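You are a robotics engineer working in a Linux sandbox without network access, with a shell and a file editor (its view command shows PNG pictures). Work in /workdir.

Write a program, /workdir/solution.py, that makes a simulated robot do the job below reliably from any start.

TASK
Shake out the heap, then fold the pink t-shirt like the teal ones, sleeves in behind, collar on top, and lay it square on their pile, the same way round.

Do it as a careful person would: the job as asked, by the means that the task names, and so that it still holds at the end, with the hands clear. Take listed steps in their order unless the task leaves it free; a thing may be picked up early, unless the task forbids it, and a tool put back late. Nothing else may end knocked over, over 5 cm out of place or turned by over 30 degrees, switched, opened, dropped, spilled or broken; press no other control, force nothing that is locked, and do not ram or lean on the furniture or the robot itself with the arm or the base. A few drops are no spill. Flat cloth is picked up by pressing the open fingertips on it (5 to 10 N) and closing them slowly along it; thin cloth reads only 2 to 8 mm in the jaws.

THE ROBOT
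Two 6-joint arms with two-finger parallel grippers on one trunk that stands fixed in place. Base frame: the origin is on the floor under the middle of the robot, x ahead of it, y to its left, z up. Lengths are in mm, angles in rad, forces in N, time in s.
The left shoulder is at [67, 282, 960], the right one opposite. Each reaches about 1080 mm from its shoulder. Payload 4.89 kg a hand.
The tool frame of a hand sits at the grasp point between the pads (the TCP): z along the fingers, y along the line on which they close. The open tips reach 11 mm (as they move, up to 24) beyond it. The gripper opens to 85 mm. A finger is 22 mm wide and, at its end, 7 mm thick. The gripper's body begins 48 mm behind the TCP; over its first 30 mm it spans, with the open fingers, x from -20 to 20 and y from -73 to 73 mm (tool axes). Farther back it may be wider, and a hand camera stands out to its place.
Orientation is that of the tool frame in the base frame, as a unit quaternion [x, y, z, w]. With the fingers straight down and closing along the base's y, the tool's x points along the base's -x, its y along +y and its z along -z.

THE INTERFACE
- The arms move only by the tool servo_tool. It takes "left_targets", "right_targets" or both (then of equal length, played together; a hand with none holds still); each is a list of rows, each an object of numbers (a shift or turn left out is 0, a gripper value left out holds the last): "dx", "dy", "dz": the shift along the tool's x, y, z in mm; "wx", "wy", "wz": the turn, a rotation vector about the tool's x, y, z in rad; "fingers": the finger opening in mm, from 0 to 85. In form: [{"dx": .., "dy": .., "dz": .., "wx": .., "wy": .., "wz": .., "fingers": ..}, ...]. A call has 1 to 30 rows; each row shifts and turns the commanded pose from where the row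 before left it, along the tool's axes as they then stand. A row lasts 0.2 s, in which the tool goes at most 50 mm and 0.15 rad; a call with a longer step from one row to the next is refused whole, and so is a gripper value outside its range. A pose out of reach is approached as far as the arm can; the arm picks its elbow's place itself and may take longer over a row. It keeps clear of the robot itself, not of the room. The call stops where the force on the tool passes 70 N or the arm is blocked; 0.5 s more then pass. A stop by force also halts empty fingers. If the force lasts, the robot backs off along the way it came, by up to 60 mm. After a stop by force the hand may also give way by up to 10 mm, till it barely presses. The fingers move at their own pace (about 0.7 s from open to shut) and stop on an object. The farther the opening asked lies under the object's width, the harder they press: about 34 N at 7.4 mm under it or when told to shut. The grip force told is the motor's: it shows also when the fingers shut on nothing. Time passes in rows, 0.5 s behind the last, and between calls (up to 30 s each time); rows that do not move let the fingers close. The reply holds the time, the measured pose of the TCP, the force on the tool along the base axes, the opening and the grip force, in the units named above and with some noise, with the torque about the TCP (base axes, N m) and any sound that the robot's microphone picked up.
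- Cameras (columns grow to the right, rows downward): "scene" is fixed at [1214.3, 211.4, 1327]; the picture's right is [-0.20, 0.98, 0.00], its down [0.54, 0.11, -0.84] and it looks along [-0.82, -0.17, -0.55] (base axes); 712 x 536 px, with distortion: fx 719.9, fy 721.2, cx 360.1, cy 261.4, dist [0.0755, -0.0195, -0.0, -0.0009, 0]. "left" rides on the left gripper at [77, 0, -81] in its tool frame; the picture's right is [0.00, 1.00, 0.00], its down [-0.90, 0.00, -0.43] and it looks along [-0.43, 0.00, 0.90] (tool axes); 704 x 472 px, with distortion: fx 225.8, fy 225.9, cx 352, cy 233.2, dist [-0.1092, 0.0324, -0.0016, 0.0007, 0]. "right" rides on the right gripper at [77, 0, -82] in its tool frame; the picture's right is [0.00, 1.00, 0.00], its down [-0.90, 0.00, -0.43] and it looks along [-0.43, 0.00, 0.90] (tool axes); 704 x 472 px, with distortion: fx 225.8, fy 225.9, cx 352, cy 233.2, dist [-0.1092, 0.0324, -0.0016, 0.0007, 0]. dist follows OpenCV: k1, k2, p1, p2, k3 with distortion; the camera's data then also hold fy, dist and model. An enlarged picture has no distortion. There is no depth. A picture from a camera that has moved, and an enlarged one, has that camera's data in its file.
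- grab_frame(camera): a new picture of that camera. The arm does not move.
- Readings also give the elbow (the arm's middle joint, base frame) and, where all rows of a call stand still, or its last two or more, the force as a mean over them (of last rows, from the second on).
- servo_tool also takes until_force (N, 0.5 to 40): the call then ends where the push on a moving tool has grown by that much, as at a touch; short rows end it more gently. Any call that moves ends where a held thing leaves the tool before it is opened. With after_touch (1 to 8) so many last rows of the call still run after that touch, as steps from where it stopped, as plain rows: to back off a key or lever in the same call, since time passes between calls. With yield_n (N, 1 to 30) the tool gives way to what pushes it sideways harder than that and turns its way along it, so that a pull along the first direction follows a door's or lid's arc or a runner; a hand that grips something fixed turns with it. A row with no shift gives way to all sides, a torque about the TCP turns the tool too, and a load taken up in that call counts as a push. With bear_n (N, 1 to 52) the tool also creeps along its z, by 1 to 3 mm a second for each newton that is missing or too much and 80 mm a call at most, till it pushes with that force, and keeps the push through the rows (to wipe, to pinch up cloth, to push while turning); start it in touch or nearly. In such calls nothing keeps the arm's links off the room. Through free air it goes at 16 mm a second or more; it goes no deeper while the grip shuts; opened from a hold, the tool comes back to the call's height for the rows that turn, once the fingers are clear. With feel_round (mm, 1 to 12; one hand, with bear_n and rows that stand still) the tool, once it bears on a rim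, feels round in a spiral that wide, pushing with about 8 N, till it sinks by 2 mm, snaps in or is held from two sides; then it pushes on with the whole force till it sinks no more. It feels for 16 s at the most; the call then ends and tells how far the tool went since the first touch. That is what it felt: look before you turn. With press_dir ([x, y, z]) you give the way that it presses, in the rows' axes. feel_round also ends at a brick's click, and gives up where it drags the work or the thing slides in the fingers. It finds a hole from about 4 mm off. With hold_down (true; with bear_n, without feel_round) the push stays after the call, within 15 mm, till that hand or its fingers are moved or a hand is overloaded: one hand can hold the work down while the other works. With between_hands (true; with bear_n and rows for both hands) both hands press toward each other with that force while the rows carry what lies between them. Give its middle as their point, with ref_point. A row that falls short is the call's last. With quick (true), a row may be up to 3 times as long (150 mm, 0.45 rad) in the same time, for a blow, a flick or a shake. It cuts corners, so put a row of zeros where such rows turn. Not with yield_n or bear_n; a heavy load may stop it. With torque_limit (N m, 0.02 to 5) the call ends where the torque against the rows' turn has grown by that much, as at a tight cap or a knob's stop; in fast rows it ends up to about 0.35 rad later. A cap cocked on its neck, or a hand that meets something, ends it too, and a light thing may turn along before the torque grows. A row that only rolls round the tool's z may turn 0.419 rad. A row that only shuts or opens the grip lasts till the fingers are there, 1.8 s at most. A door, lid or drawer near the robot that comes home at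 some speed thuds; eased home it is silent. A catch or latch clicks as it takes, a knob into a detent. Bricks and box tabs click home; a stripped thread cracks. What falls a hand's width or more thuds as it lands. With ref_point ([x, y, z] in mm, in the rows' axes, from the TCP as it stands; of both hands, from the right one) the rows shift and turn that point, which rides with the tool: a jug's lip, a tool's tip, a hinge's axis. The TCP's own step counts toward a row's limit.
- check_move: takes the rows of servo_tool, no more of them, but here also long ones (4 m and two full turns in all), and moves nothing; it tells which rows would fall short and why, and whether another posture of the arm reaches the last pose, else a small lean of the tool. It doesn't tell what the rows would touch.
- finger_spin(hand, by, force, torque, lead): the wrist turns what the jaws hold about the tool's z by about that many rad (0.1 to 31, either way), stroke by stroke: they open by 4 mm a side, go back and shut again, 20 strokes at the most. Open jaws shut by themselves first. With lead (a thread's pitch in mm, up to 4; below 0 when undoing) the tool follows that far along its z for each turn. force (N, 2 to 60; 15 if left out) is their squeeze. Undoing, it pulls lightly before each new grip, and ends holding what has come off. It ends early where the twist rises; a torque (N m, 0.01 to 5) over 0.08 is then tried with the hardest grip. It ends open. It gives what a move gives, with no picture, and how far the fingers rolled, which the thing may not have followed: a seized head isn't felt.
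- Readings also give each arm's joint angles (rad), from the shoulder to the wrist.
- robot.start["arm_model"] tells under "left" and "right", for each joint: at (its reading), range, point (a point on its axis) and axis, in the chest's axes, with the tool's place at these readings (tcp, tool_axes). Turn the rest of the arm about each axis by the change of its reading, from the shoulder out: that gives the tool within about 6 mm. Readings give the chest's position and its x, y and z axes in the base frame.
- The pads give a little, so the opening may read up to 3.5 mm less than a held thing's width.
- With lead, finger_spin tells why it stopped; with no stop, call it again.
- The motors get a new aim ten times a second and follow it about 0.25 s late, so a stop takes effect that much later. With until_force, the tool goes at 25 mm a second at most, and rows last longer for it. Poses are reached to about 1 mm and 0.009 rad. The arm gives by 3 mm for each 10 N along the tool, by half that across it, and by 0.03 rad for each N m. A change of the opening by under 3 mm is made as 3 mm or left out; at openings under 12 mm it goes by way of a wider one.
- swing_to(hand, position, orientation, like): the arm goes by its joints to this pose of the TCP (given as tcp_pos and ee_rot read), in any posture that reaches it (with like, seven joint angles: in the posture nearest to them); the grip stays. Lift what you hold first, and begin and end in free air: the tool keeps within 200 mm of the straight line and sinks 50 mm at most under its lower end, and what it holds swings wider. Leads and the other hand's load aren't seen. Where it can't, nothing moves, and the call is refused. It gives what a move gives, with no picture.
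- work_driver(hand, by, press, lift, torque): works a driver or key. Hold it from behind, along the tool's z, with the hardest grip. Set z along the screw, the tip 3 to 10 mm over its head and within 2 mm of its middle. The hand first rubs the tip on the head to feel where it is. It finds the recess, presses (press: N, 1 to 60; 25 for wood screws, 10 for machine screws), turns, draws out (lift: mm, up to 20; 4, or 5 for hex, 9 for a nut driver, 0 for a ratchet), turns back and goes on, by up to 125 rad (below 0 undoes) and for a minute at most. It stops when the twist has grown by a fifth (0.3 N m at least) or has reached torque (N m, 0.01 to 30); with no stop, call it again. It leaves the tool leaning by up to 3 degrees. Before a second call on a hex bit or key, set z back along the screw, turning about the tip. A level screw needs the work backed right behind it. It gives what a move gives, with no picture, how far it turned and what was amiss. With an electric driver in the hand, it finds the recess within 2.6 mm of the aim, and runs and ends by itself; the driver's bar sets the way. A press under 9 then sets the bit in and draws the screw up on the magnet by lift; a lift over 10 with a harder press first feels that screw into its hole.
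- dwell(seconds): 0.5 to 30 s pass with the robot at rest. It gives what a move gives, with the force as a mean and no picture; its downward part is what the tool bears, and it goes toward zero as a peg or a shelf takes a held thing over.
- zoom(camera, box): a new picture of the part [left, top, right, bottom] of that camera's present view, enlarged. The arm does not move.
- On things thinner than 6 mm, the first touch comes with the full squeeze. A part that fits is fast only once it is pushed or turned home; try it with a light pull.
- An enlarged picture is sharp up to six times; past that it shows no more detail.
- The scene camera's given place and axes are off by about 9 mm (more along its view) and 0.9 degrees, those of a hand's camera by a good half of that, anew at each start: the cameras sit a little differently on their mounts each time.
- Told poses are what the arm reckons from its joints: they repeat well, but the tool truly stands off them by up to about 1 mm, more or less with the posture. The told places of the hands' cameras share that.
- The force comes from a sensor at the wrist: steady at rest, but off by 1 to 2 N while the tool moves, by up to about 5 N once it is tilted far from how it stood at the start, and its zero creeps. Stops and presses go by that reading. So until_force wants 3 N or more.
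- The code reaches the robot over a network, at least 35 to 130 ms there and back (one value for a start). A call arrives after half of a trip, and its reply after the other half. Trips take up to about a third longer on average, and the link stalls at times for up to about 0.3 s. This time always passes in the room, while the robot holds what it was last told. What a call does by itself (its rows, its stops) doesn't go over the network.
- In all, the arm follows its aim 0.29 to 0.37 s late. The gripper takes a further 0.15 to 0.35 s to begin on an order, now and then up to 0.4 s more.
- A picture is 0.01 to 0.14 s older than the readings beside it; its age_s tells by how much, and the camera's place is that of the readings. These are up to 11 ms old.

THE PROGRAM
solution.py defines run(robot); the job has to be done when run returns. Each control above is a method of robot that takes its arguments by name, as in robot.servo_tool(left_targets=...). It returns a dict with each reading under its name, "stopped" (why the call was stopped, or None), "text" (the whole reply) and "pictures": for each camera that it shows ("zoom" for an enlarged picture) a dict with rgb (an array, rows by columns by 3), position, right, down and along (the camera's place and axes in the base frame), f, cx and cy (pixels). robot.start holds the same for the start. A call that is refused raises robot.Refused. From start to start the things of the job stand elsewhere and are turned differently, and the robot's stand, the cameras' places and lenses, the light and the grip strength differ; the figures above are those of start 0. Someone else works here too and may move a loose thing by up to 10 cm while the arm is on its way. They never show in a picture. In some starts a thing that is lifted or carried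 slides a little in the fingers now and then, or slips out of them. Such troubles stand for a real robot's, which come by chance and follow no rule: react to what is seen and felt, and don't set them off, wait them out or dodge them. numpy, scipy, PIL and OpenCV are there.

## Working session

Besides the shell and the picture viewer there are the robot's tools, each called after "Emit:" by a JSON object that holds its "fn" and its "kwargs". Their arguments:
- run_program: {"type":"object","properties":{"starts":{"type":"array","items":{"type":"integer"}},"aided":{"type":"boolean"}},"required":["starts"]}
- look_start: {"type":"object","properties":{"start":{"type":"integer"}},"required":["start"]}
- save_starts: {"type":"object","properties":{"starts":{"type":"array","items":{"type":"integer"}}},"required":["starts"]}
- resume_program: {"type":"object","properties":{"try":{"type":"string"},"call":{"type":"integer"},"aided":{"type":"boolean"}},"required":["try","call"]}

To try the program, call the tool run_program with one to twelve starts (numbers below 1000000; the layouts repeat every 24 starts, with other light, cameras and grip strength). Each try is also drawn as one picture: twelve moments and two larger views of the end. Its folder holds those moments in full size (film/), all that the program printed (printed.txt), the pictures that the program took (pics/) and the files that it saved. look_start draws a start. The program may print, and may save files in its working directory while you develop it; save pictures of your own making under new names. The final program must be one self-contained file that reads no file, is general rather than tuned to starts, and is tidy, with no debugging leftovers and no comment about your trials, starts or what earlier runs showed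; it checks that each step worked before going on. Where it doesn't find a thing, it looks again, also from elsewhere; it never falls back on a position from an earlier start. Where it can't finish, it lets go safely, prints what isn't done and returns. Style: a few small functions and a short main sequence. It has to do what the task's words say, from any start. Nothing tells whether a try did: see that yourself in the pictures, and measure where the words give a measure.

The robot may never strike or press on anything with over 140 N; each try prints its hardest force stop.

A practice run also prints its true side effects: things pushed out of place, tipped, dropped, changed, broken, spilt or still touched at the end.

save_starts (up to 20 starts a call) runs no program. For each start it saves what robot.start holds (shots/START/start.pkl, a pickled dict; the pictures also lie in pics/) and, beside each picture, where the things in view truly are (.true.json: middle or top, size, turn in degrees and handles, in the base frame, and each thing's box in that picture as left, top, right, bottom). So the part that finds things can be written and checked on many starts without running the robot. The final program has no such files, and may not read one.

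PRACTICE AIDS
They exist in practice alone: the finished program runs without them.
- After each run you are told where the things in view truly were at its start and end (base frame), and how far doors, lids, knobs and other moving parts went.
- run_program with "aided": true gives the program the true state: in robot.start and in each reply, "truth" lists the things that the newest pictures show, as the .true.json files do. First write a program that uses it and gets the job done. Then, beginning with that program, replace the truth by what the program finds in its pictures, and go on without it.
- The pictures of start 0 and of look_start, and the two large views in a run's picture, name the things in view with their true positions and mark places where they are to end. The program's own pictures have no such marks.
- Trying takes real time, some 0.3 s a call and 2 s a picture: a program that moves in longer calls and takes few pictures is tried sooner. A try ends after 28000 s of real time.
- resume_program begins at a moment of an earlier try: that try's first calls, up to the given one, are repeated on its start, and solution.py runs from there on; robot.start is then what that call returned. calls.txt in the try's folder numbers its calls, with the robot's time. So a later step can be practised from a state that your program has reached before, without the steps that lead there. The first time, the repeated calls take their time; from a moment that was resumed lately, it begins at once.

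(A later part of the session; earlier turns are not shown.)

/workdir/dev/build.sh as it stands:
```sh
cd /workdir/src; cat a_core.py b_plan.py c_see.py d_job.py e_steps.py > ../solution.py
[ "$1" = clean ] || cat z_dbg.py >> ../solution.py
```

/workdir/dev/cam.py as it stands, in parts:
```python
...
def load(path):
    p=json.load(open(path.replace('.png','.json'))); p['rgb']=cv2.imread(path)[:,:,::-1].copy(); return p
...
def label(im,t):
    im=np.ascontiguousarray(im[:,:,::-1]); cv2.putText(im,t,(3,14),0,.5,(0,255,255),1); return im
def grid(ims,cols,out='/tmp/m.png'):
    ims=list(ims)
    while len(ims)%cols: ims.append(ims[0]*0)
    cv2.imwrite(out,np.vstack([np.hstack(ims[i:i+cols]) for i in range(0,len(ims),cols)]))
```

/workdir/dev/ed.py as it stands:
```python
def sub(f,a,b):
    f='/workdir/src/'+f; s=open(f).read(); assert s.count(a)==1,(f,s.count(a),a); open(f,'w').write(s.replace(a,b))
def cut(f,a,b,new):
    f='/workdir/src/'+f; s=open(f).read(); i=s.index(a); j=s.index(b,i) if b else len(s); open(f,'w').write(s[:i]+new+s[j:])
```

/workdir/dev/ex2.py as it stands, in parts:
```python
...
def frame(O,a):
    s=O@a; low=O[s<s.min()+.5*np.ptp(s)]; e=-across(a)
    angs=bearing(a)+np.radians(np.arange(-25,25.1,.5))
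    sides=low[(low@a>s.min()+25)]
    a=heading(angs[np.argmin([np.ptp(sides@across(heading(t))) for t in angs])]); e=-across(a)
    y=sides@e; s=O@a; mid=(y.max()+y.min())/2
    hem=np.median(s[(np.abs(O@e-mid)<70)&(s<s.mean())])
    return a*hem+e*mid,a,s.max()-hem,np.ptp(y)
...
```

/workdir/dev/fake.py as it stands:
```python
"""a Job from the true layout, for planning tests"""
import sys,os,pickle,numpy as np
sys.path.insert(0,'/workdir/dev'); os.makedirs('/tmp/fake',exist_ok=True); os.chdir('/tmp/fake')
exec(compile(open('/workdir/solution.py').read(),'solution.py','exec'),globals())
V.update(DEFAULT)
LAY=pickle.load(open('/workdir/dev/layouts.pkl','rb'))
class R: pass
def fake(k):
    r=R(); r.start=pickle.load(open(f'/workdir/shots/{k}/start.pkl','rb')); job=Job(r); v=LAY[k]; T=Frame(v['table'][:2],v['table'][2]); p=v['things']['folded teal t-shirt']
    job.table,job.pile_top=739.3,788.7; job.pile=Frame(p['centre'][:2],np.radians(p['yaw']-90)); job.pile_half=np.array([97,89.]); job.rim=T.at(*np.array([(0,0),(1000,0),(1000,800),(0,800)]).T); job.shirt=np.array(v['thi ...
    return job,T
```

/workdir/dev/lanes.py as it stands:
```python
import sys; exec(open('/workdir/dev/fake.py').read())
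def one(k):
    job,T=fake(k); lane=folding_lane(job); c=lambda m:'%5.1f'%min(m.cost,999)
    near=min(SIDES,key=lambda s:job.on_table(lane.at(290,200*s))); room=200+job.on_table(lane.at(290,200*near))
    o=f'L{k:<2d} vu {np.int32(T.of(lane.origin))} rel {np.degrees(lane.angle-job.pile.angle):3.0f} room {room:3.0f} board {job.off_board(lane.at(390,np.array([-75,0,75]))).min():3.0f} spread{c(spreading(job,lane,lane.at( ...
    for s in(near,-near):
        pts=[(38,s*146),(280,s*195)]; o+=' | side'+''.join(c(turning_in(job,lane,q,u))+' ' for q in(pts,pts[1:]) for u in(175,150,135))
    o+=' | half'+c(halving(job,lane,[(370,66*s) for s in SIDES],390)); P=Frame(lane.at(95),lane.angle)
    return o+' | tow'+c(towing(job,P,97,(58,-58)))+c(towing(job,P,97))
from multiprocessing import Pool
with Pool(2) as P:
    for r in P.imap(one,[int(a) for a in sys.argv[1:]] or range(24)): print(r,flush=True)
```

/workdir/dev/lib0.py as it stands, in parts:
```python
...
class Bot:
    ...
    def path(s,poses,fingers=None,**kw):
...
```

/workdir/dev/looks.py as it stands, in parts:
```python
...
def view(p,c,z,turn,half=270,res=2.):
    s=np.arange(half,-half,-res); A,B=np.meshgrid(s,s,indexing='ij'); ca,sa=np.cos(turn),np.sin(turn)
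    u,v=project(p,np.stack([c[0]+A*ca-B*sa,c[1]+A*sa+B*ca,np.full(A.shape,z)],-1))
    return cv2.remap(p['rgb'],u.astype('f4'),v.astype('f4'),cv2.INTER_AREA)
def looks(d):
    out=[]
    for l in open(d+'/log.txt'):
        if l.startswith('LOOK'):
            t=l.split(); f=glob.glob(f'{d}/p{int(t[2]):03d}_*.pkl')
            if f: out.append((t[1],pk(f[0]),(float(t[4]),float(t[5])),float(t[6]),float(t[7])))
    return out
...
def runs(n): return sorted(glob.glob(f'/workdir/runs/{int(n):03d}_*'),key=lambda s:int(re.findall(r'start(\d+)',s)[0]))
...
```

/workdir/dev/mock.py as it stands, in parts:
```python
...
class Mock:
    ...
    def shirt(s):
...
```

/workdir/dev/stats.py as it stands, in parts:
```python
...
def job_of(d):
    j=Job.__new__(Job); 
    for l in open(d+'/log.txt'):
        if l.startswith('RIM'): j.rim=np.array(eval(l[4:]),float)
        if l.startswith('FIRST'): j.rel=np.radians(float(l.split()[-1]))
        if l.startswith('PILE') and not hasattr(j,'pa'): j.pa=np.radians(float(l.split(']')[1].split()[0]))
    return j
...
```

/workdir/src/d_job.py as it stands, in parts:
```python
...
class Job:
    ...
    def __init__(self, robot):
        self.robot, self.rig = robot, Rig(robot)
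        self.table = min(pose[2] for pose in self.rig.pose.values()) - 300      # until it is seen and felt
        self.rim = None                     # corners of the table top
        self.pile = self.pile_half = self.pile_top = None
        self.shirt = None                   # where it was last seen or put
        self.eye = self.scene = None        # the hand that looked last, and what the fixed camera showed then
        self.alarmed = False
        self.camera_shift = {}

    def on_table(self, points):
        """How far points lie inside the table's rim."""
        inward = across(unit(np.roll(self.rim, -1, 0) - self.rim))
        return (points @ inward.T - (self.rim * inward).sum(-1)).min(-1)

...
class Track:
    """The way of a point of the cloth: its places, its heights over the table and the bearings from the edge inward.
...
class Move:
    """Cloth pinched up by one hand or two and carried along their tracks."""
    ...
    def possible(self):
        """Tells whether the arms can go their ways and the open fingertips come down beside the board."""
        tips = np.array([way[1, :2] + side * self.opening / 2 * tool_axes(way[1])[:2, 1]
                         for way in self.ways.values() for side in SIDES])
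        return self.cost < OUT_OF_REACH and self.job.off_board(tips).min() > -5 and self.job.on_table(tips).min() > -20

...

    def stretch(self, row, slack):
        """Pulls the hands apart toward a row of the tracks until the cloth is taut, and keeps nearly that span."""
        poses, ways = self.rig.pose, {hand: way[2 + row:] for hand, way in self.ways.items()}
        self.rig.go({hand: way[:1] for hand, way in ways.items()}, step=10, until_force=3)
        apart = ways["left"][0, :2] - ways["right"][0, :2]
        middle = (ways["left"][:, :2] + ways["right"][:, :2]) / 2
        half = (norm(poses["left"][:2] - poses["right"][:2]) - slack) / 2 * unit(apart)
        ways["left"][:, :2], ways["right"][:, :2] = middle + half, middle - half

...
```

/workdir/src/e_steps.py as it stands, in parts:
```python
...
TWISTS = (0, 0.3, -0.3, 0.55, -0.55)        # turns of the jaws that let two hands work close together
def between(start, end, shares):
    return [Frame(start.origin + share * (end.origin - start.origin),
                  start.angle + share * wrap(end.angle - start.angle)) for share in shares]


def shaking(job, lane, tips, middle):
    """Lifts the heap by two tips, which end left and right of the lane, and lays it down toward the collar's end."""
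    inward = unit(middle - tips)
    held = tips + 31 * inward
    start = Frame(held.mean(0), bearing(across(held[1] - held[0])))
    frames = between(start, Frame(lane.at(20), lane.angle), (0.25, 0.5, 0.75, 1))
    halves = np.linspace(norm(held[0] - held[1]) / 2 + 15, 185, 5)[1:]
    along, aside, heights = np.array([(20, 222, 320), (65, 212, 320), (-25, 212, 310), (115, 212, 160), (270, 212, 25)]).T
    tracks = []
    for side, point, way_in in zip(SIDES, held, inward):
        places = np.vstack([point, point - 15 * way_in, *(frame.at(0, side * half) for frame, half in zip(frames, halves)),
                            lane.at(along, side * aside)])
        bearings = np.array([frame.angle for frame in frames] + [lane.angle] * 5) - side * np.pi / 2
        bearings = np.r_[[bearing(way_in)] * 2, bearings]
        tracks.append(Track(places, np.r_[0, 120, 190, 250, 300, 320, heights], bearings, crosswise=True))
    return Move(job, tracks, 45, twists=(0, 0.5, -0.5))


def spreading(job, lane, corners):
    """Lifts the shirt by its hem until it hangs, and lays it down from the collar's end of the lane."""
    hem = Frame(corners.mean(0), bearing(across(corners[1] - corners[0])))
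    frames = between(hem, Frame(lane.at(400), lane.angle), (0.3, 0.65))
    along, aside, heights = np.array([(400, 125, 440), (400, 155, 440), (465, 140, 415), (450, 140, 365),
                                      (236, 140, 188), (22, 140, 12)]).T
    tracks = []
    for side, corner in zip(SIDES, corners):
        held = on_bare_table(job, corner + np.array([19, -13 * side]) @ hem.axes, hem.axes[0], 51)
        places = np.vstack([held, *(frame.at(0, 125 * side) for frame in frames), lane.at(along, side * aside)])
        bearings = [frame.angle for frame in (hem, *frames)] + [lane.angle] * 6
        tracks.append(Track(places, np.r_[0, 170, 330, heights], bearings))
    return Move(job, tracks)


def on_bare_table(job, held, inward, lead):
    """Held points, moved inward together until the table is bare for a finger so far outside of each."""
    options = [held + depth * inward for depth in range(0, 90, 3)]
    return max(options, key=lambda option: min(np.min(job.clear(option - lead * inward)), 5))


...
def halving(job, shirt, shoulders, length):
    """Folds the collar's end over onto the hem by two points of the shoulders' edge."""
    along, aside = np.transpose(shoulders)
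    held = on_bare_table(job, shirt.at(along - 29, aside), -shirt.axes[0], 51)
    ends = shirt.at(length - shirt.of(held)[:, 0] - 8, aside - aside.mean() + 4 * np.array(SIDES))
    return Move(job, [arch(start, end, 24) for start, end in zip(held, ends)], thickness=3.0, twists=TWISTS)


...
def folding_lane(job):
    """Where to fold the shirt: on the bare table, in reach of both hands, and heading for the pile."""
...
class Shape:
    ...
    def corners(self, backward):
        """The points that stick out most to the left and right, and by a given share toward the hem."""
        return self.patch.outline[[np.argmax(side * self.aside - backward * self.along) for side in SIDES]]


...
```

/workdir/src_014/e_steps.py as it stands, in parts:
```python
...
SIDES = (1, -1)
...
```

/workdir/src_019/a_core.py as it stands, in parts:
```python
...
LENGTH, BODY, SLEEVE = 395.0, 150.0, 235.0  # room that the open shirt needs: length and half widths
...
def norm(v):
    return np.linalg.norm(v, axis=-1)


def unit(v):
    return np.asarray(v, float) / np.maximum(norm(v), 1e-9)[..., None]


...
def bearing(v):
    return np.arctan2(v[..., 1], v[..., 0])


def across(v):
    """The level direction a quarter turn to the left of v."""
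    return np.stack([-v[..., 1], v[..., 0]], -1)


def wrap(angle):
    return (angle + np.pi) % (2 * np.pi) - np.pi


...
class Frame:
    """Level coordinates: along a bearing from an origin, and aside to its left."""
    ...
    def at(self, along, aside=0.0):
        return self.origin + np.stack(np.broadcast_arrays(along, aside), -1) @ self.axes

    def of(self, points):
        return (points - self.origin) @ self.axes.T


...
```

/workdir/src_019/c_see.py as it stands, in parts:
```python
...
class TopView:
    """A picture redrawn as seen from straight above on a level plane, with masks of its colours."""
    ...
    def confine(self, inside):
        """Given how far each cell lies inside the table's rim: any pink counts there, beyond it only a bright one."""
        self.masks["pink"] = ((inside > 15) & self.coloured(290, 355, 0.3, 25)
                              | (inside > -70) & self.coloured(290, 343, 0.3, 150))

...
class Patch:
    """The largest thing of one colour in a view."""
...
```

View /tmp/m.png

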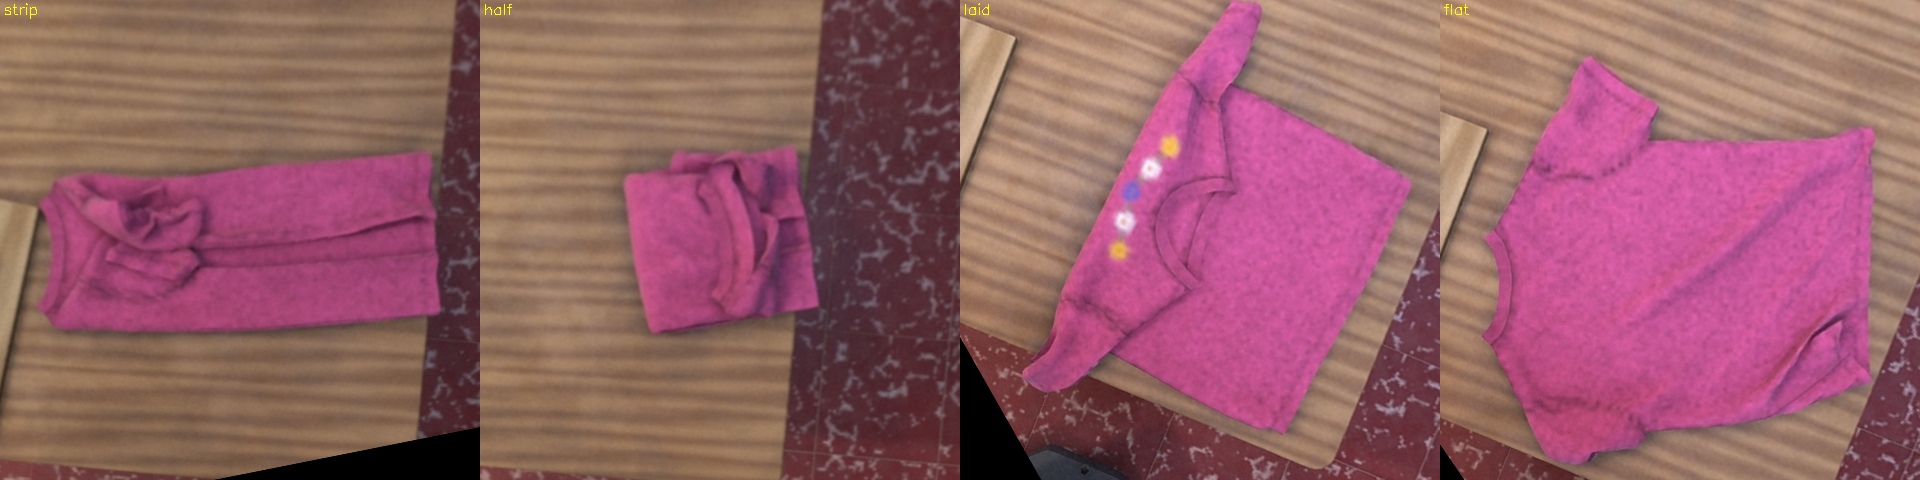

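```bash
cd /workdir; cat > /tmp/t4.py <<'E'
import glob,re,numpy as np
num=lambda l:[float(x) for x in re.findall(r'-?\d+\.?\d*',l)]
for f in sorted(glob.glob('runs/01[5679]*/log.txt')+glob.glob('runs/024*/log.txt')):
    L=open(f).read().split('\n')
    try: i=L.index('STEP spread')
    except ValueError: continue
    la=num([l for l in L if l.startswith('LANE')][0]); a=np.radians(la[2]); ax=np.array([[np.cos(a),np.sin(a)],[-np.sin(a),np.cos(a)]])
    j=next(k for k in range(i,len(L)) if L[k].startswith('measure') or L[k].startswith('END')); B=L[i:j+1]
    rows=[(np.array(eval(re.findall(r'l:(\[.*?\])',l)[0])),np.array(eval(re.findall(r'r:(\[.*?\])',l)[0])),[np.array(eval(x)) for x in re.findall(r'F(\[.*?\])',l)],[float(x) for x in re.findall(r' w([\d.]+)',l)],l) for l in B if ' l:[' in l and ' r:[' in l]
    shut=[r for r in rows if max(r[3])<10]
    if not shut or not B[-1].startswith('measure'): continue
    mv=eval([l for l in B if l.startswith('MOVE')][0].split(' ',3)[3]); d0=np.hypot(*np.subtract(mv[0][1],mv[1][1]))
    sp=[num(l)[0] for l in B if l.startswith('span')]; e=shut[-1]; k=[r[4] for r in rows].index(e[4]); o=rows[k+1]
    m=num(B[-1]); off=ax@(np.array(m[:2])-la[:2])
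    T=[abs((x-y)[:2]@ax[1]) for x,y in zip(e[2],o[2])]
    print(f[5:18],'held %.0f span %.0f (+%.0f) tension %.1f %.1f'%(d0,sp[0] if sp else 0,(sp[0] if sp else 0)-d0,*T),'hem off %4.0f %4.0f turn %5.1f L %.0f W %.0f all %.0f'%(*off,m[2]-la[2],m[3],m[4],m[5]))
E
python /tmp/t4.py
```

```text
015_start960/ held 244 span 286 (+42) tension 2.7 2.7 hem off   -2   -8 turn   1.4 L 391 W 292 all 382
015_start961/ held 234 span 274 (+40) tension 2.8 2.0 hem off   10  -20 turn  -0.8 L 373 W 293 all 436
015_start962/ held 265 span 302 (+37) tension 2.1 1.6 hem off   -1  -13 turn   3.2 L 401 W 307 all 380
015_start963/ held 254 span 282 (+28) tension 1.5 2.0 hem off    1  -11 turn   2.4 L 388 W 290 all 419
015_start964/ held 245 span 278 (+33) tension 1.9 1.7 hem off    5   13 turn  -1.9 L 390 W 294 all 357
015_start965/ held 256 span 279 (+23) tension 0.7 1.0 hem off    0  -15 turn   5.8 L 393 W 296 all 375
015_start968/ held 252 span 284 (+32) tension 2.1 1.5 hem off   -7    3 turn  -3.4 L 398 W 298 all 387
015_start971/ held 249 span 286 (+37) tension 1.6 2.3 hem off    8   12 turn  -1.3 L 389 W 295 all 377
015_start974/ held 257 span 292 (+35) tension 1.9 1.6 hem off   12   13 turn  -3.3 L 385 W 303 all 412
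015_start978/ held 249 span 276 (+27) tension 1.6 2.4 hem off   -1    4 turn  -1.7 L 389 W 298 all 439
015_start982/ held 251 span 293 (+42) tension 2.0 1.2 hem off   14  -12 turn   3.3 L 391 W 290 all 404
015_start983/ held 238 span 268 (+30) tension 3.5 2.2 hem off    7   15 turn  -1.5 L 384 W 293 all 379
016_start1002 held 243 span 280 (+37) tension 2.0 1.4 hem off    2  -18 turn   4.4 L 391 W 290 all 396
016_start1006 held 253 span 279 (+26) tension 1.4 1.3 hem off   -6   10 turn  -2.5 L 396 W 298 all 362
016_start1011 held 252 span 290 (+38) tension 1.6 2.0 hem off   -4    9 turn  -7.5 L 393 W 293 all 374
016_start1019 held 256 span 294 (+38) tension 1.6 1.6 hem off    1  -16 turn   4.3 L 398 W 297 all 369
016_start1026 held 257 span 272 (+15) tension 1.3 1.6 hem off   -0  -28 turn  25.1 L 384 W 323 all 421
016_start1030 held 248 span 282 (+34) tension 2.2 3.2 hem off    0  -16 turn   3.1 L 391 W 290 all 394
016_start984/ held 248 span 272 (+24) tension 1.0 1.0 hem off    6   -7 turn   1.9 L 395 W 298 all 413
016_start985/ held 249 span 288 (+39) tension 2.1 2.8 hem off    5  -15 turn   2.1 L 389 W 294 all 372
016_start986/ held 252 span 286 (+34) tension 2.2 2.0 hem off    4   15 turn  -4.4 L 395 W 291 all 395
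016_start987/ held 261 span 293 (+32) tension 2.6 2.5 hem off   -6   -7 turn  -2.8 L 394 W 296 all 403
016_start992/ held 260 span 291 (+31) tension 2.0 2.3 hem off   15   13 turn  -2.8 L 375 W 302 all 378
016_start995/ held 249 span 284 (+35) tension 1.5 1.6 hem off  -41   50 turn  -3.9 L 392 W 291 all 361
017_start1032 held 250 span 291 (+41) tension 2.0 1.3 hem off    2    2 turn  -2.7 L 394 W 292 all 407
017_start1035 held 259 span 288 (+29) tension 2.8 2.0 hem off    1    9 turn  -3.8 L 387 W 295 all 371
017_start1040 held 258 span 286 (+28) tension 3.2 2.6 hem off  390  -97 turn -28.8 L 208 W 103 all 208
017_start1043 held 242 span 282 (+40) tension 1.3 1.4 hem off    4  -11 turn   0.0 L 400 W 290 all 361
017_start1050 held 253 span 284 (+31) tension 3.1 2.8 hem off    3    7 turn  -3.5 L 394 W 296 all 442
017_start1054 held 251 span 284 (+33) tension 2.0 2.2 hem off    3  -12 turn   1.9 L 390 W 283 all 390
017_start1059 held 252 span 289 (+37) tension 1.0 1.4 hem off    8  -13 turn   0.8 L 392 W 285 all 383
017_start1064 held 256 span 286 (+30) tension 1.6 1.0 hem off    4    3 turn  -1.2 L 386 W 290 all 364
017_start1067 held 259 span 293 (+34) tension 2.0 2.8 hem off   -5   21 turn  -3.9 L 404 W 305 all 381
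017_start1074 held 260 span 278 (+18) tension 4.2 2.4 hem off   -8    4 turn   2.5 L 373 W 290 all 387
017_start1078 held 254 span 290 (+36) tension 2.9 3.1 hem off    2  -14 turn   3.7 L 396 W 291 all 399
017_start1083 held 254 span 289 (+35) tension 2.0 1.7 hem off    3    8 turn  -0.8 L 395 W 292 all 429
019_start1105 held 247 span 290 (+43) tension 1.8 2.1 hem off    2  -15 turn   1.2 L 394 W 296 all 393
019_start1107 held 252 span 281 (+29) tension 1.8 1.5 hem off    0    4 turn  -5.2 L 394 W 294 all 385
019_start1108 held 250 span 286 (+36) tension 2.6 2.9 hem off    2   10 turn  -3.0 L 394 W 289 all 364
019_start1109 held 248 span 285 (+37) tension 2.0 1.6 hem off    7   -6 turn   2.3 L 392 W 294 all 380
019_start1111 held 252 span 285 (+33) tension 1.7 1.8 hem off    9   11 turn  -3.2 L 385 W 289 all 381
019_start1112 held 257 span 294 (+37) tension 3.1 2.6 hem off   16   19 turn  -4.7 L 380 W 291 all 396
019_start1115 held 248 span 279 (+31) tension 1.0 1.5 hem off    7    8 turn   0.3 L 392 W 292 all 367
019_start1118 held 246 span 276 (+30) tension 1.4 1.4 hem off    4    4 turn  -1.2 L 378 W 288 all 395
019_start1122 held 255 span 293 (+38) tension 2.2 0.9 hem off  -10    9 turn   2.4 L 394 W 292 all 401
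019_start1123 held 247 span 274 (+27) tension 1.2 0.8 hem off  -10   41 turn  -3.9 L 367 W 286 all 396
019_start1126 held 241 span 271 (+30) tension 3.4 3.1 hem off    9    9 turn  -0.4 L 379 W 284 all 367
024_start1128 held 254 span 286 (+32) tension 2.1 2.3 hem off    0    8 turn  -0.2 L 390 W 297 all 397
024_start1130 held 260 span 290 (+30) tension 2.8 2.3 hem off   -3  -13 turn   0.8 L 400 W 300 all 401
024_start1131 held 250 span 296 (+46) tension 2.2 2.4 hem off    9  -45 turn  13.3 L 398 W 245 all 395
024_start1134 held 249 span 276 (+27) tension 1.3 1.7 hem off    2    4 turn  -0.2 L 391 W 295 all 380
024_start1135 held 256 span 293 (+37) tension 3.0 2.9 hem off    3   11 turn  -4.3 L 387 W 294 all 373
024_start1136 held 265 span 295 (+30) tension 1.8 1.4 hem off    5    9 turn   2.3 L 381 W 301 all 403
024_start1139 held 236 span 283 (+47) tension 2.0 2.0 hem off  -19   25 turn  -1.2 L 392 W 294 all 402
024_start1140 held 247 span 277 (+30) tension 1.8 2.0 hem off    2   14 turn  -1.4 L 389 W 287 all 413
024_start1142 held 246 span 279 (+33) tension 1.8 1.1 hem off   11   -4 turn   0.4 L 388 W 289 all 420
024_start1146 held 248 span 275 (+27) tension 2.9 3.0 hem off   -5   -1 turn   6.0 L 387 W 290 all 401
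024_start1147 held 259 span 294 (+35) tension 1.1 1.7 hem off   -3   13 turn  -2.6 L 401 W 294 all 385
024_start1150 held 241 span 272 (+31) tension 1.9 2.3 hem off    1    3 turn   0.1 L 391 W 289 all 367
```

```bash
cd /workdir; cat > /tmp/t5.py <<'E'
import glob,re,numpy as np
num=lambda l:[float(x) for x in re.findall(r'-?\d+\.?\d*',l)]
out={}
for f in sorted(glob.glob('runs/01[5679]*/log.txt')+glob.glob('runs/024*/log.txt')):
    L=open(f).read().split('\n')
    try: i=L.index('STEP fold_in_half')
    except ValueError: continue
    m=num([l for l in L[:i] if l.startswith('measure')][-1]); a=np.radians(m[2]); ax=np.array([[np.cos(a),np.sin(a)],[-np.sin(a),np.cos(a)]])
    mv=eval([l for l in L[i:] if l.startswith('MOVE')][0].split(' ',3)[3]); s=int(f.split('start')[1].split('/')[0])
    pr=[l for l in L[i:] if l.startswith('LOOK half')][0].split()
    out.setdefault(s%24,[]).append('%d: L%.0f flap %s pr %s'%(s,m[3],[int(m[3]-ax[0]@(np.array(h[1])-m[:2])) for h in mv],pr[-2]))
for k in sorted(out): print(k,' | '.join(out[k]))
E
python /tmp/t5.py; python dev/lanes.py 2>&1 | tail -25
```

```text
0 960: L390 flap [45, 44] pr 388 | 984: L392 flap [53, 60] pr 291 | 1032: L395 flap [57, 76] pr 318 | 1128: L396 flap [53, 62] pr 389
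1 985: L392 flap [38, 35] pr 461 | 1105: L393 flap [39, 38] pr 426
2 962: L401 flap [64, 69] pr 415 | 986: L392 flap [50, 62] pr 376 | 1130: L400 flap [69, 76] pr 21
3 963: L386 flap [35, 37] pr 377 | 1011: L384 flap [30, 50] pr 424 | 987: L398 flap [39, 51] pr 0 | 1035: L393 flap [29, 46] pr 464 | 1059: L390 flap [37, 37] pr 468 | 1083: L394 flap [41, 43] pr 463 | 1107: L397 flap [45, 49] pr 499
4 964: L390 flap [35, 45] pr 446 | 1108: L395 flap [33, 44] pr 519
5 965: L392 flap [37, 39] pr 515 | 1109: L393 flap [31, 43] pr 506
6 1134: L393 flap [34, 47] pr 511
7 1111: L387 flap [44, 46] pr 434 | 1135: L389 flap [41, 62] pr 288
8 968: L396 flap [42, 62] pr 469 | 992: L377 flap [36, 53] pr 401 | 1064: L389 flap [47, 51] pr 333 | 1112: L385 flap [40, 49] pr 498 | 1136: L390 flap [42, 67] pr 486
11 971: L390 flap [36, 48] pr 413 | 1019: L394 flap [40, 50] pr 497 | 995: L384 flap [37, 42] pr 358 | 1043: L398 flap [40, 65] pr 378 | 1067: L402 flap [36, 52] pr 483 | 1115: L390 flap [28, 43] pr 410 | 1139: L392 flap [37, 42] pr 0
12 1140: L389 flap [40, 50] pr 435
13 1117: L394 flap [35, 42] pr 505
14 974: L391 flap [39, 60] pr 513 | 1118: L384 flap [38, 41] pr 452 | 1142: L386 flap [55, 63] pr 412
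18 978: L392 flap [36, 46] pr 474 | 1002: L389 flap [39, 60] pr 302 | 1026: L382 flap [71, 86] pr 238 | 1050: L394 flap [30, 46] pr 299 | 1074: L372 flap [30, 37] pr 419 | 1122: L398 flap [41, 44] pr 382 | 1146: L389 flap [38, 47] pr 409
19 1147: L401 flap [39, 47] pr 504
22 982: L390 flap [38, 49] pr 442 | 1006: L396 flap [29, 44] pr 398 | 1030: L390 flap [37, 48] pr 366 | 1054: L390 flap [34, 50] pr 474 | 1078: L395 flap [39, 50] pr 484 | 1126: L384 flap [29, 35] pr 395 | 1150: L385 flap [29, 40] pr 491
23 983: L388 flap [31, 51] pr 328
L0  vu [230  -9] rel   0 room 246 board   9 spread  1.7 | side  0.1   0.1   0.1   0.0   0.0   0.0  | side434.1 434.1 434.4   0.0   0.0   0.0  | half  0.9 | tow  0.7  0.0
L1  vu [193  14] rel   0 room 204 board  29 spread  9.4 | side  0.0   0.0   0.0   0.0   0.0   0.0  | side106.8   4.2   3.5 105.2   2.6   1.9  | half  3.2 | tow588.4  0.0
L2  vu [250   0] rel  10 room 231 board   5 spread  3.7 | side  0.0   0.0   0.0   0.0   0.0   0.0  | side  4.0   2.4   2.1   1.6   1.2   0.9  | half  2.1 | tow  4.0  0.2
L3  vu [287  43] rel  20 room 190 board  47 spread  4.1 | side  3.8   3.7   3.6   0.0   0.0   0.0  | side999.0 999.0 999.0   0.0   0.0   0.0  | half  4.2 | tow868.3  0.0
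L4  vu [184  16] rel -10 room 216 board  62 spread  1.8 | side  0.0   0.0   0.0   0.0   0.0   0.0  | side  0.2   0.0   0.0   0.2   0.0   0.0  | half  1.0 | tow208.6  0.0
L5  vu [234   5] rel   0 room 220 board  59 spread  3.2 | side  0.0   0.0   0.0   0.0   0.0   0.0  | side  2.3   1.6   1.3   1.2   0.5   0.2  | half  1.1 | tow434.6  0.0
L6  vu [225   7] rel   0 room 216 board  39 spread  0.9 | side  0.0   0.0   0.0   0.0   0.0   0.0  | side  0.0   0.0   0.0   0.0   0.0   0.0  | half  0.8 | tow  3.0  0.0
L7  vu [254  10] rel  10 room 225 board  23 spread  3.1 | side  1.4   0.9   1.0   0.2   0.1   0.1  | side  0.0   0.0   0.0   0.0   0.0   0.0  | half  2.3 | tow600.6  0.2
L8  vu [207 -13] rel -10 room 198 board  12 spread  3.5 | side  0.5   0.5   0.5   0.0   0.0   0.0  | side797.2 797.2 797.2   0.0   0.0   0.0  | half  2.2 | tow625.0  0.0
L9  vu [185  12] rel -10 room 217 board  32 spread  0.6 | side  0.0   0.0   0.0   0.0   0.0   0.0  | side  0.8   0.5   0.3   0.0   0.0   0.0  | half  1.2 | tow  2.7  0.0
L10 vu [253  -1] rel   0 room 239 board  19 spread  2.6 | side  0.0   0.0   0.0   0.0   0.0   0.0  | side  0.5   0.2   0.2   0.5   0.2   0.1  | half  1.1 | tow  4.0  0.0
L11 vu [459 131] rel  60 room 285 board  49 spread  0.5 | side  0.3   0.3   0.3   0.0   0.0   0.0  | side489.8 491.0 490.6   0.0   0.0   0.0  | half  0.6 | tow798.0  0.0
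L12 vu [192   4] rel   0 room 219 board  29 spread  2.2 | side  0.0   0.0   0.0   0.0   0.0   0.0  | side  1.4   0.9   0.6   0.5   0.2   0.2  | half  0.9 | tow  3.4  0.0
L13 vu [169  11] rel   0 room 212 board  59 spread  3.3 | side  0.0   0.0   0.0   0.0   0.0   0.0  | side  1.3   1.1   0.6   1.4   1.2   0.7  | half  1.1 | tow443.6  0.0
L14 vu [238 -12] rel   0 room 233 board   9 spread  4.0 | side  0.0   0.0   0.0   0.0   0.0   0.0  | side  2.2   2.0   1.5   1.2   1.1   0.5  | half  1.6 | tow209.4  0.0
L15 vu [172  12] rel   0 room 215 board  19 spread  1.5 | side  0.0   0.0   0.0   0.0   0.0   0.0  | side  3.7   2.3   1.9   0.0   0.0   0.0  | half  1.4 | tow  3.2  0.0
L16 vu [164  33] rel   0 room 218 board  29 spread  0.7 | side  0.0   0.0   0.0   0.0   0.0   0.0  | side  0.1   0.0   0.0   0.0   0.0   0.0  | half  0.9 | tow  1.9  0.0
L17 vu [305   0] rel -10 room 291 board  22 spread  0.7 | side  0.0   0.0   0.0   0.0   0.0   0.0  | side  4.0   4.7   2.6   0.0   0.0   0.0  | half  0.3 | tow  1.1  0.0
L18 vu [359  90] rel  50 room 211 board  21 spread  3.7 | side  2.2   2.2   2.2   0.0   0.0   0.0  | side999.0 999.0 999.0   0.0   0.3   0.3  | half  1.7 | tow974.7  0.0
L19 vu [256   0] rel  10 room 237 board  23 spread  1.4 | side  0.0   0.0   0.0   0.0   0.0   0.0  | side  0.0   0.0   0.0   0.0   0.0   0.0  | half  1.0 | tow208.9  0.0
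L20 vu [230   5] rel   0 room 221 board  39 spread  0.2 | side  0.0   0.0   0.0   0.0   0.0   0.0  | side  0.0   0.0   0.0   0.0   0.0   0.0  | half  0.9 | tow  2.7  0.0
L21 vu [202   4] rel -10 room 223 board  32 spread  1.6 | side  0.0   0.0   0.0   0.0   0.0   0.0  | side  2.6   2.1   1.7   0.0   0.0   0.0  | half  1.5 | tow  3.2  0.0
L22 vu [374 107] rel  60 room 223 board  39 spread  0.7 | side  0.4   0.4   0.4   0.0   0.0   0.0  | side618.4 620.6 620.6   0.0   0.0   0.0  | half  0.6 | tow854.1  0.0
L23 vu [231  -2] rel -10 room 227 board  22 spread  1.1 | side  0.0   0.0   0.0   0.0   0.0   0.0  | side  0.9   0.8   0.3   0.0   0.0   0.0  | half  0.8 | tow  3.1  0.0
```

View /tmp/m.png

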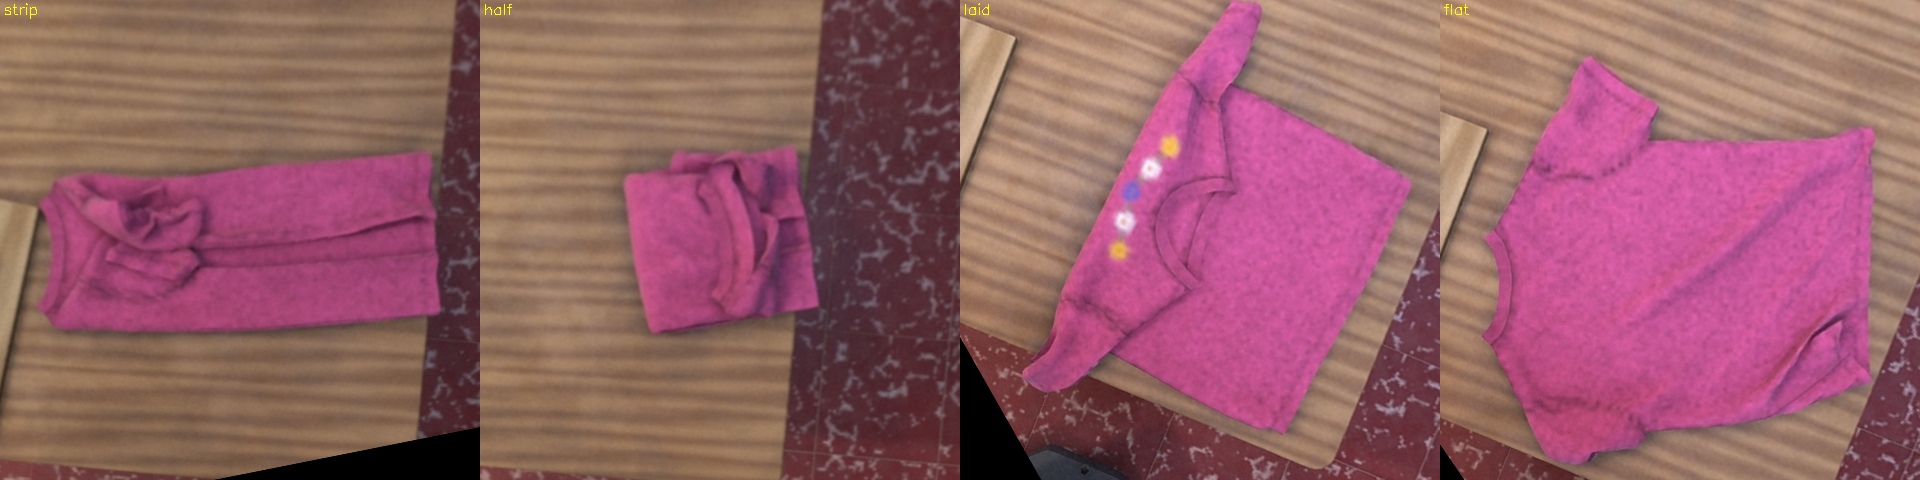

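```bash
cd /workdir; export OMP_NUM_THREADS=1; cat > /tmp/t6.py <<'E'
import sys; sys.argv=sys.argv[:1]
exec(open('/workdir/dev/score.py').read())
import pickle
out=[]
for n in('012','013','014','015','016','017','019','024'):
  for d in runs(n):
    try: LK=looks(d); job=job_of(d)
    except Exception as e: continue
    k=0
    for tag,p,c,z,turn in LK:
        if tag not in('laid','flat'): continue
        k+=1
        v=TopView(p,c,z+2); v.confine(job.on_table(v.places))
        try: P=Patch(v,'pink')
        except Exception: continue
        out.append((d.split('start')[1],k,tag,turn+np.pi/2,dict(points=np.float32(P.points),outline=P.outline,area=P.area,middle=P.middle,shows_print=P.shows_print),view(p,c,z+2,turn,320,4.)))
pickle.dump(out,open('/tmp/states.pkl','wb')); print(len(out))
E
python /tmp/t6.py
cat > /tmp/t7.py <<'E'
import sys,pickle,types; sys.path.insert(0,'/workdir/dev')
from stats import *
S=pickle.load(open('/tmp/states.pkl','rb')); ims=[]; res=[]
def iou(P,f,D=140):
    al,a=f.of(P.points).T; band=al<D; ins=(band&(al>0)&(np.abs(a)<146)).sum(); return ins/(band.sum()+D*292/2.25-ins)
def best(P):
    o=[]
    for t in np.radians(np.arange(0,360,5)):
        al,a=Frame((0,0),t).of(P.points[::7]).T; lo=np.percentile(al,0.7); band=al<lo+140; m=np.median(a[band]); ins=(band&(np.abs(a-m)<146)).sum()
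        o.append((ins/(band.sum()+140*292/2.25/7-ins),t))
    return max(o)
for s,k,tag,ang,P,im in S:
    P=types.SimpleNamespace(**P); sc,t=best(P); res.append((k,sc,np.degrees(wrap(t-ang))))
    if k>2 or sc<0.9 or abs(wrap(t-ang))>1:
        im=im.copy(); r=t-ang; cv2.arrowedLine(im,(80,80),(int(80-40*np.cos(r)),int(80+40*np.sin(r))),(0,0,255),2)
        ims.append(label(im,f'{s}.{k} {sc:.2f} A{P.area/1000:.0f}'))
print(np.round(np.percentile([r[1] for r in res if r[0]<=2],[0,5,10,50]),2)); grid(ims,11)
E
python /tmp/t7.py
```

```text
255
[0.7  0.98 0.98 1.  ]
```

View /tmp/m.png

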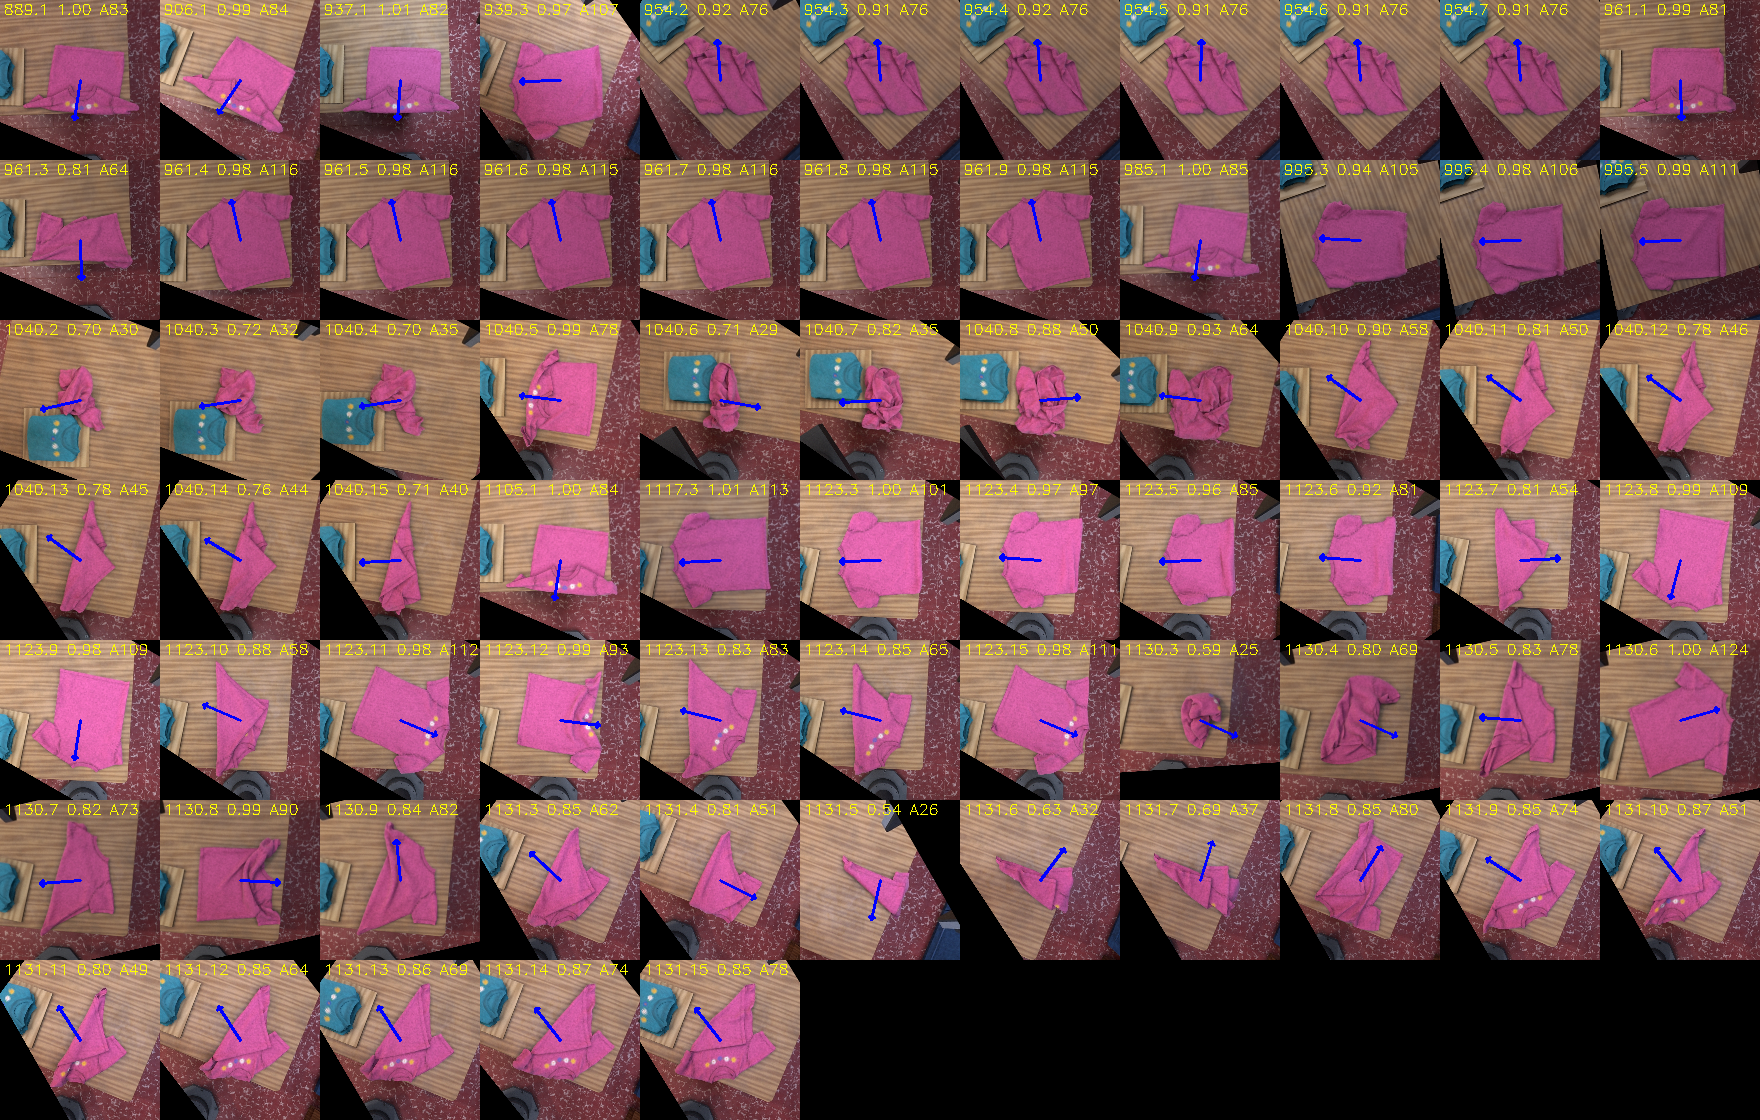

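```bash
cd /workdir; cp -r src src_024; python - <<'E'
exec(open('dev/ed.py').read())
sub('d_job.py','''    def stretch(self, row, slack):
        """Pulls the hands apart toward a row of the tracks until the cloth is taut, and keeps nearly that span."""''','''    def stretch(self, row, slack):
        """Pulls the hands apart toward a row of the tracks until the cloth is taut, and keeps nearly that span.

        It eases toward the tracks' end, or the cloth would snap toward the hand that opens later.
        """''')
sub('d_job.py','''        half = (norm(poses["left"][:2] - poses["right"][:2]) - slack) / 2 * unit(apart)
''','''        spans = norm(poses["left"][:2] - poses["right"][:2]) - np.r_[[slack] * (len(middle) - 2), 32, 32]
        half = np.outer(spans / 2, unit(apart))
''')
sub('d_job.py','''        self.alarmed = False
''','''        self.alarmed, self.shakes = False, 0
''')
sub('e_steps.py','/ 2 + 15, 185, 5)[1:]','/ 2 + 15, 145, 5)[1:]')
cut('e_steps.py','def spreading(job','def on_bare_table','''def spreading(job, lane, corners, over=False):
    """Lifts the shirt by its hem until it hangs, and lays it down from the collar's end of the lane, or turns it over."""
    hem, last = Frame(corners.mean(0), bearing(across(corners[1] - corners[0]))), lane.angle + np.pi * over
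    frames = between(hem, Frame(lane.at(400), last), (0.3, 0.65))
    tracks = []
    for side, corner in zip(SIDES, corners):
        held = on_bare_table(job, corner + np.array([19, -13 * side]) @ hem.axes, hem.axes[0], 34)
        along, aside, heights = np.array([(400, 125, 440), (400, 155, 440), (465, 140, 415), (450, 140, 365),
                                          (236, 140, 188), (3 + hem.of(held)[0], 140, 12)]).T
        places = np.vstack([held, *(frame.at(0, 125 * side) for frame in frames),
                            lane.at(along, aside * (-side if over else side))])
        tracks.append(Track(places, np.r_[0, 170, 330, heights], [f.angle for f in (hem, *frames)] + [last] * 6))
    return Move(job, tracks, 34)


''')
sub('e_steps.py','''    held = on_bare_table(job, shirt.at(along - 29, aside), -shirt.axes[0], 51)
''','''    held = np.array([on_bare_table(job, point, -shirt.axes[0], 40) for point in shirt.at(along - 29, aside)])
''')
sub('e_steps.py','''for start, end in zip(held, ends)], thickness=3.0, twists=TWISTS)''','''for start, end in zip(held, ends)], 35, thickness=3.0, twists=TWISTS)''')
E
sh dev/build.sh; cat > /tmp/t8.py <<'E'
import sys; args=sys.argv[1:]
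exec(open('/workdir/dev/fake.py').read())
for k in map(int,args):
    job,T=fake(k); lane=folding_lane(job); o=f'L{k:<2d} {np.degrees(lane.angle):.0f} '
    for over in(False,True):
        o+=' | '
        for t in range(-180,180,45):
            f=Frame(lane.at(LENGTH/2),lane.angle+np.radians(t)); c=f.at(-170,np.array([145,-145]))
            m=spreading(job,lane,c,over); o+=' %3.0f'%min(m.cost,999) if m.possible() else '   -'
    print(o,flush=True)
E
export OMP_NUM_THREADS=1; python /tmp/t8.py 0 1 2 3 4 5 6 7 8 9 10 11 > /tmp/o1 & python /tmp/t8.py 12 13 14 15 16 17 18 19 20 21 22 23 > /tmp/o2; wait; cat /tmp/o1 /tmp/o2
```

```text
L0  -228  |    -   -   -   1   2   2   -   - |    1   1   1   1   -   -   -   1
L1  88  |    -   -   -   9   9   -   -   - |    6   5   5   4   -   -   -   -
L2  94  |    -   2   2   2   4   -   -   - |    3   5   -   -   -   -   5   4
L3  -202  |    -   -   7   3   4   -   -   - |    3   2   6   -   -   -   -   -
L4  -266  |    7   -   -   2   2   3   2   8 |    1   1   1   2   4   -   -   -
L5  -267  |    -   -   -   4   4   5   4   - |    3   2   2   2   -   -   -   -
L6  -268  |    1   1   1   1   1   2   0   0 |    1   1   1   1   2   2   1   1
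L7  86  |    -   -   -   6   3   3   3   7 |    -   5   4   3   -   -   -   6
L8  -223  |    -   -   6   3   3   4   -   - |    4   3   3   8   -   -   -   -
L9  -276  |    2   1   1   1   1   -   -   - |    0   3   -   4   -   -   1   0
L10 -267  |    -   -   -   2   3   4   2   - |    2   1   2   2   6   -   -   8
L11 -207  |    -   -   1   1   1   4   -   - |    1   1   0   1   -   -   -   3
L12 85  |    4   2   2   2   2   7   3   3 |    3   2   3   3   6   -   3   3
L13 82  |    -   -   -   6   4   5   4   - |    3   3   3   2   -   -   -   -
L14 -269  |    -   -   -   4   4   6   5   - |    3   3   3   3   -   -   -   -
L15 82  |    -   1   1   1   2   -   -   - |    1   3   -   -   -   -   3   1
L16 80  |    2   1   1   1   1   3   1   1 |    1   1   1   2   4   3   1   1
L17 48  |    6   1   1   1   1   1   5   6 |    1   1   2   6   -   3   5   1
L18 137  |    -   -   -   4   6   -   -   - |    2   2   2   -   -   -   -   -
L19 84  |    5   -   -   3   2   2   2   7 |    1   1   1   1   -   -   -   -
L20 -268  |    2   2   2   0   0   0   0   0 |    0   0   0   1   3   2   2   2
L21 -274  |    -   1   1   1   2   -   -   - |    2   3   -   -   -   -   3   2
L22 141  |    -   -   2   1   1   -   -   - |    1   1   1   2   -   -   -   2
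L23 -269  |    -   1   1   1   2   -   -   - |    1   3   -   -   -   -   1   1
```

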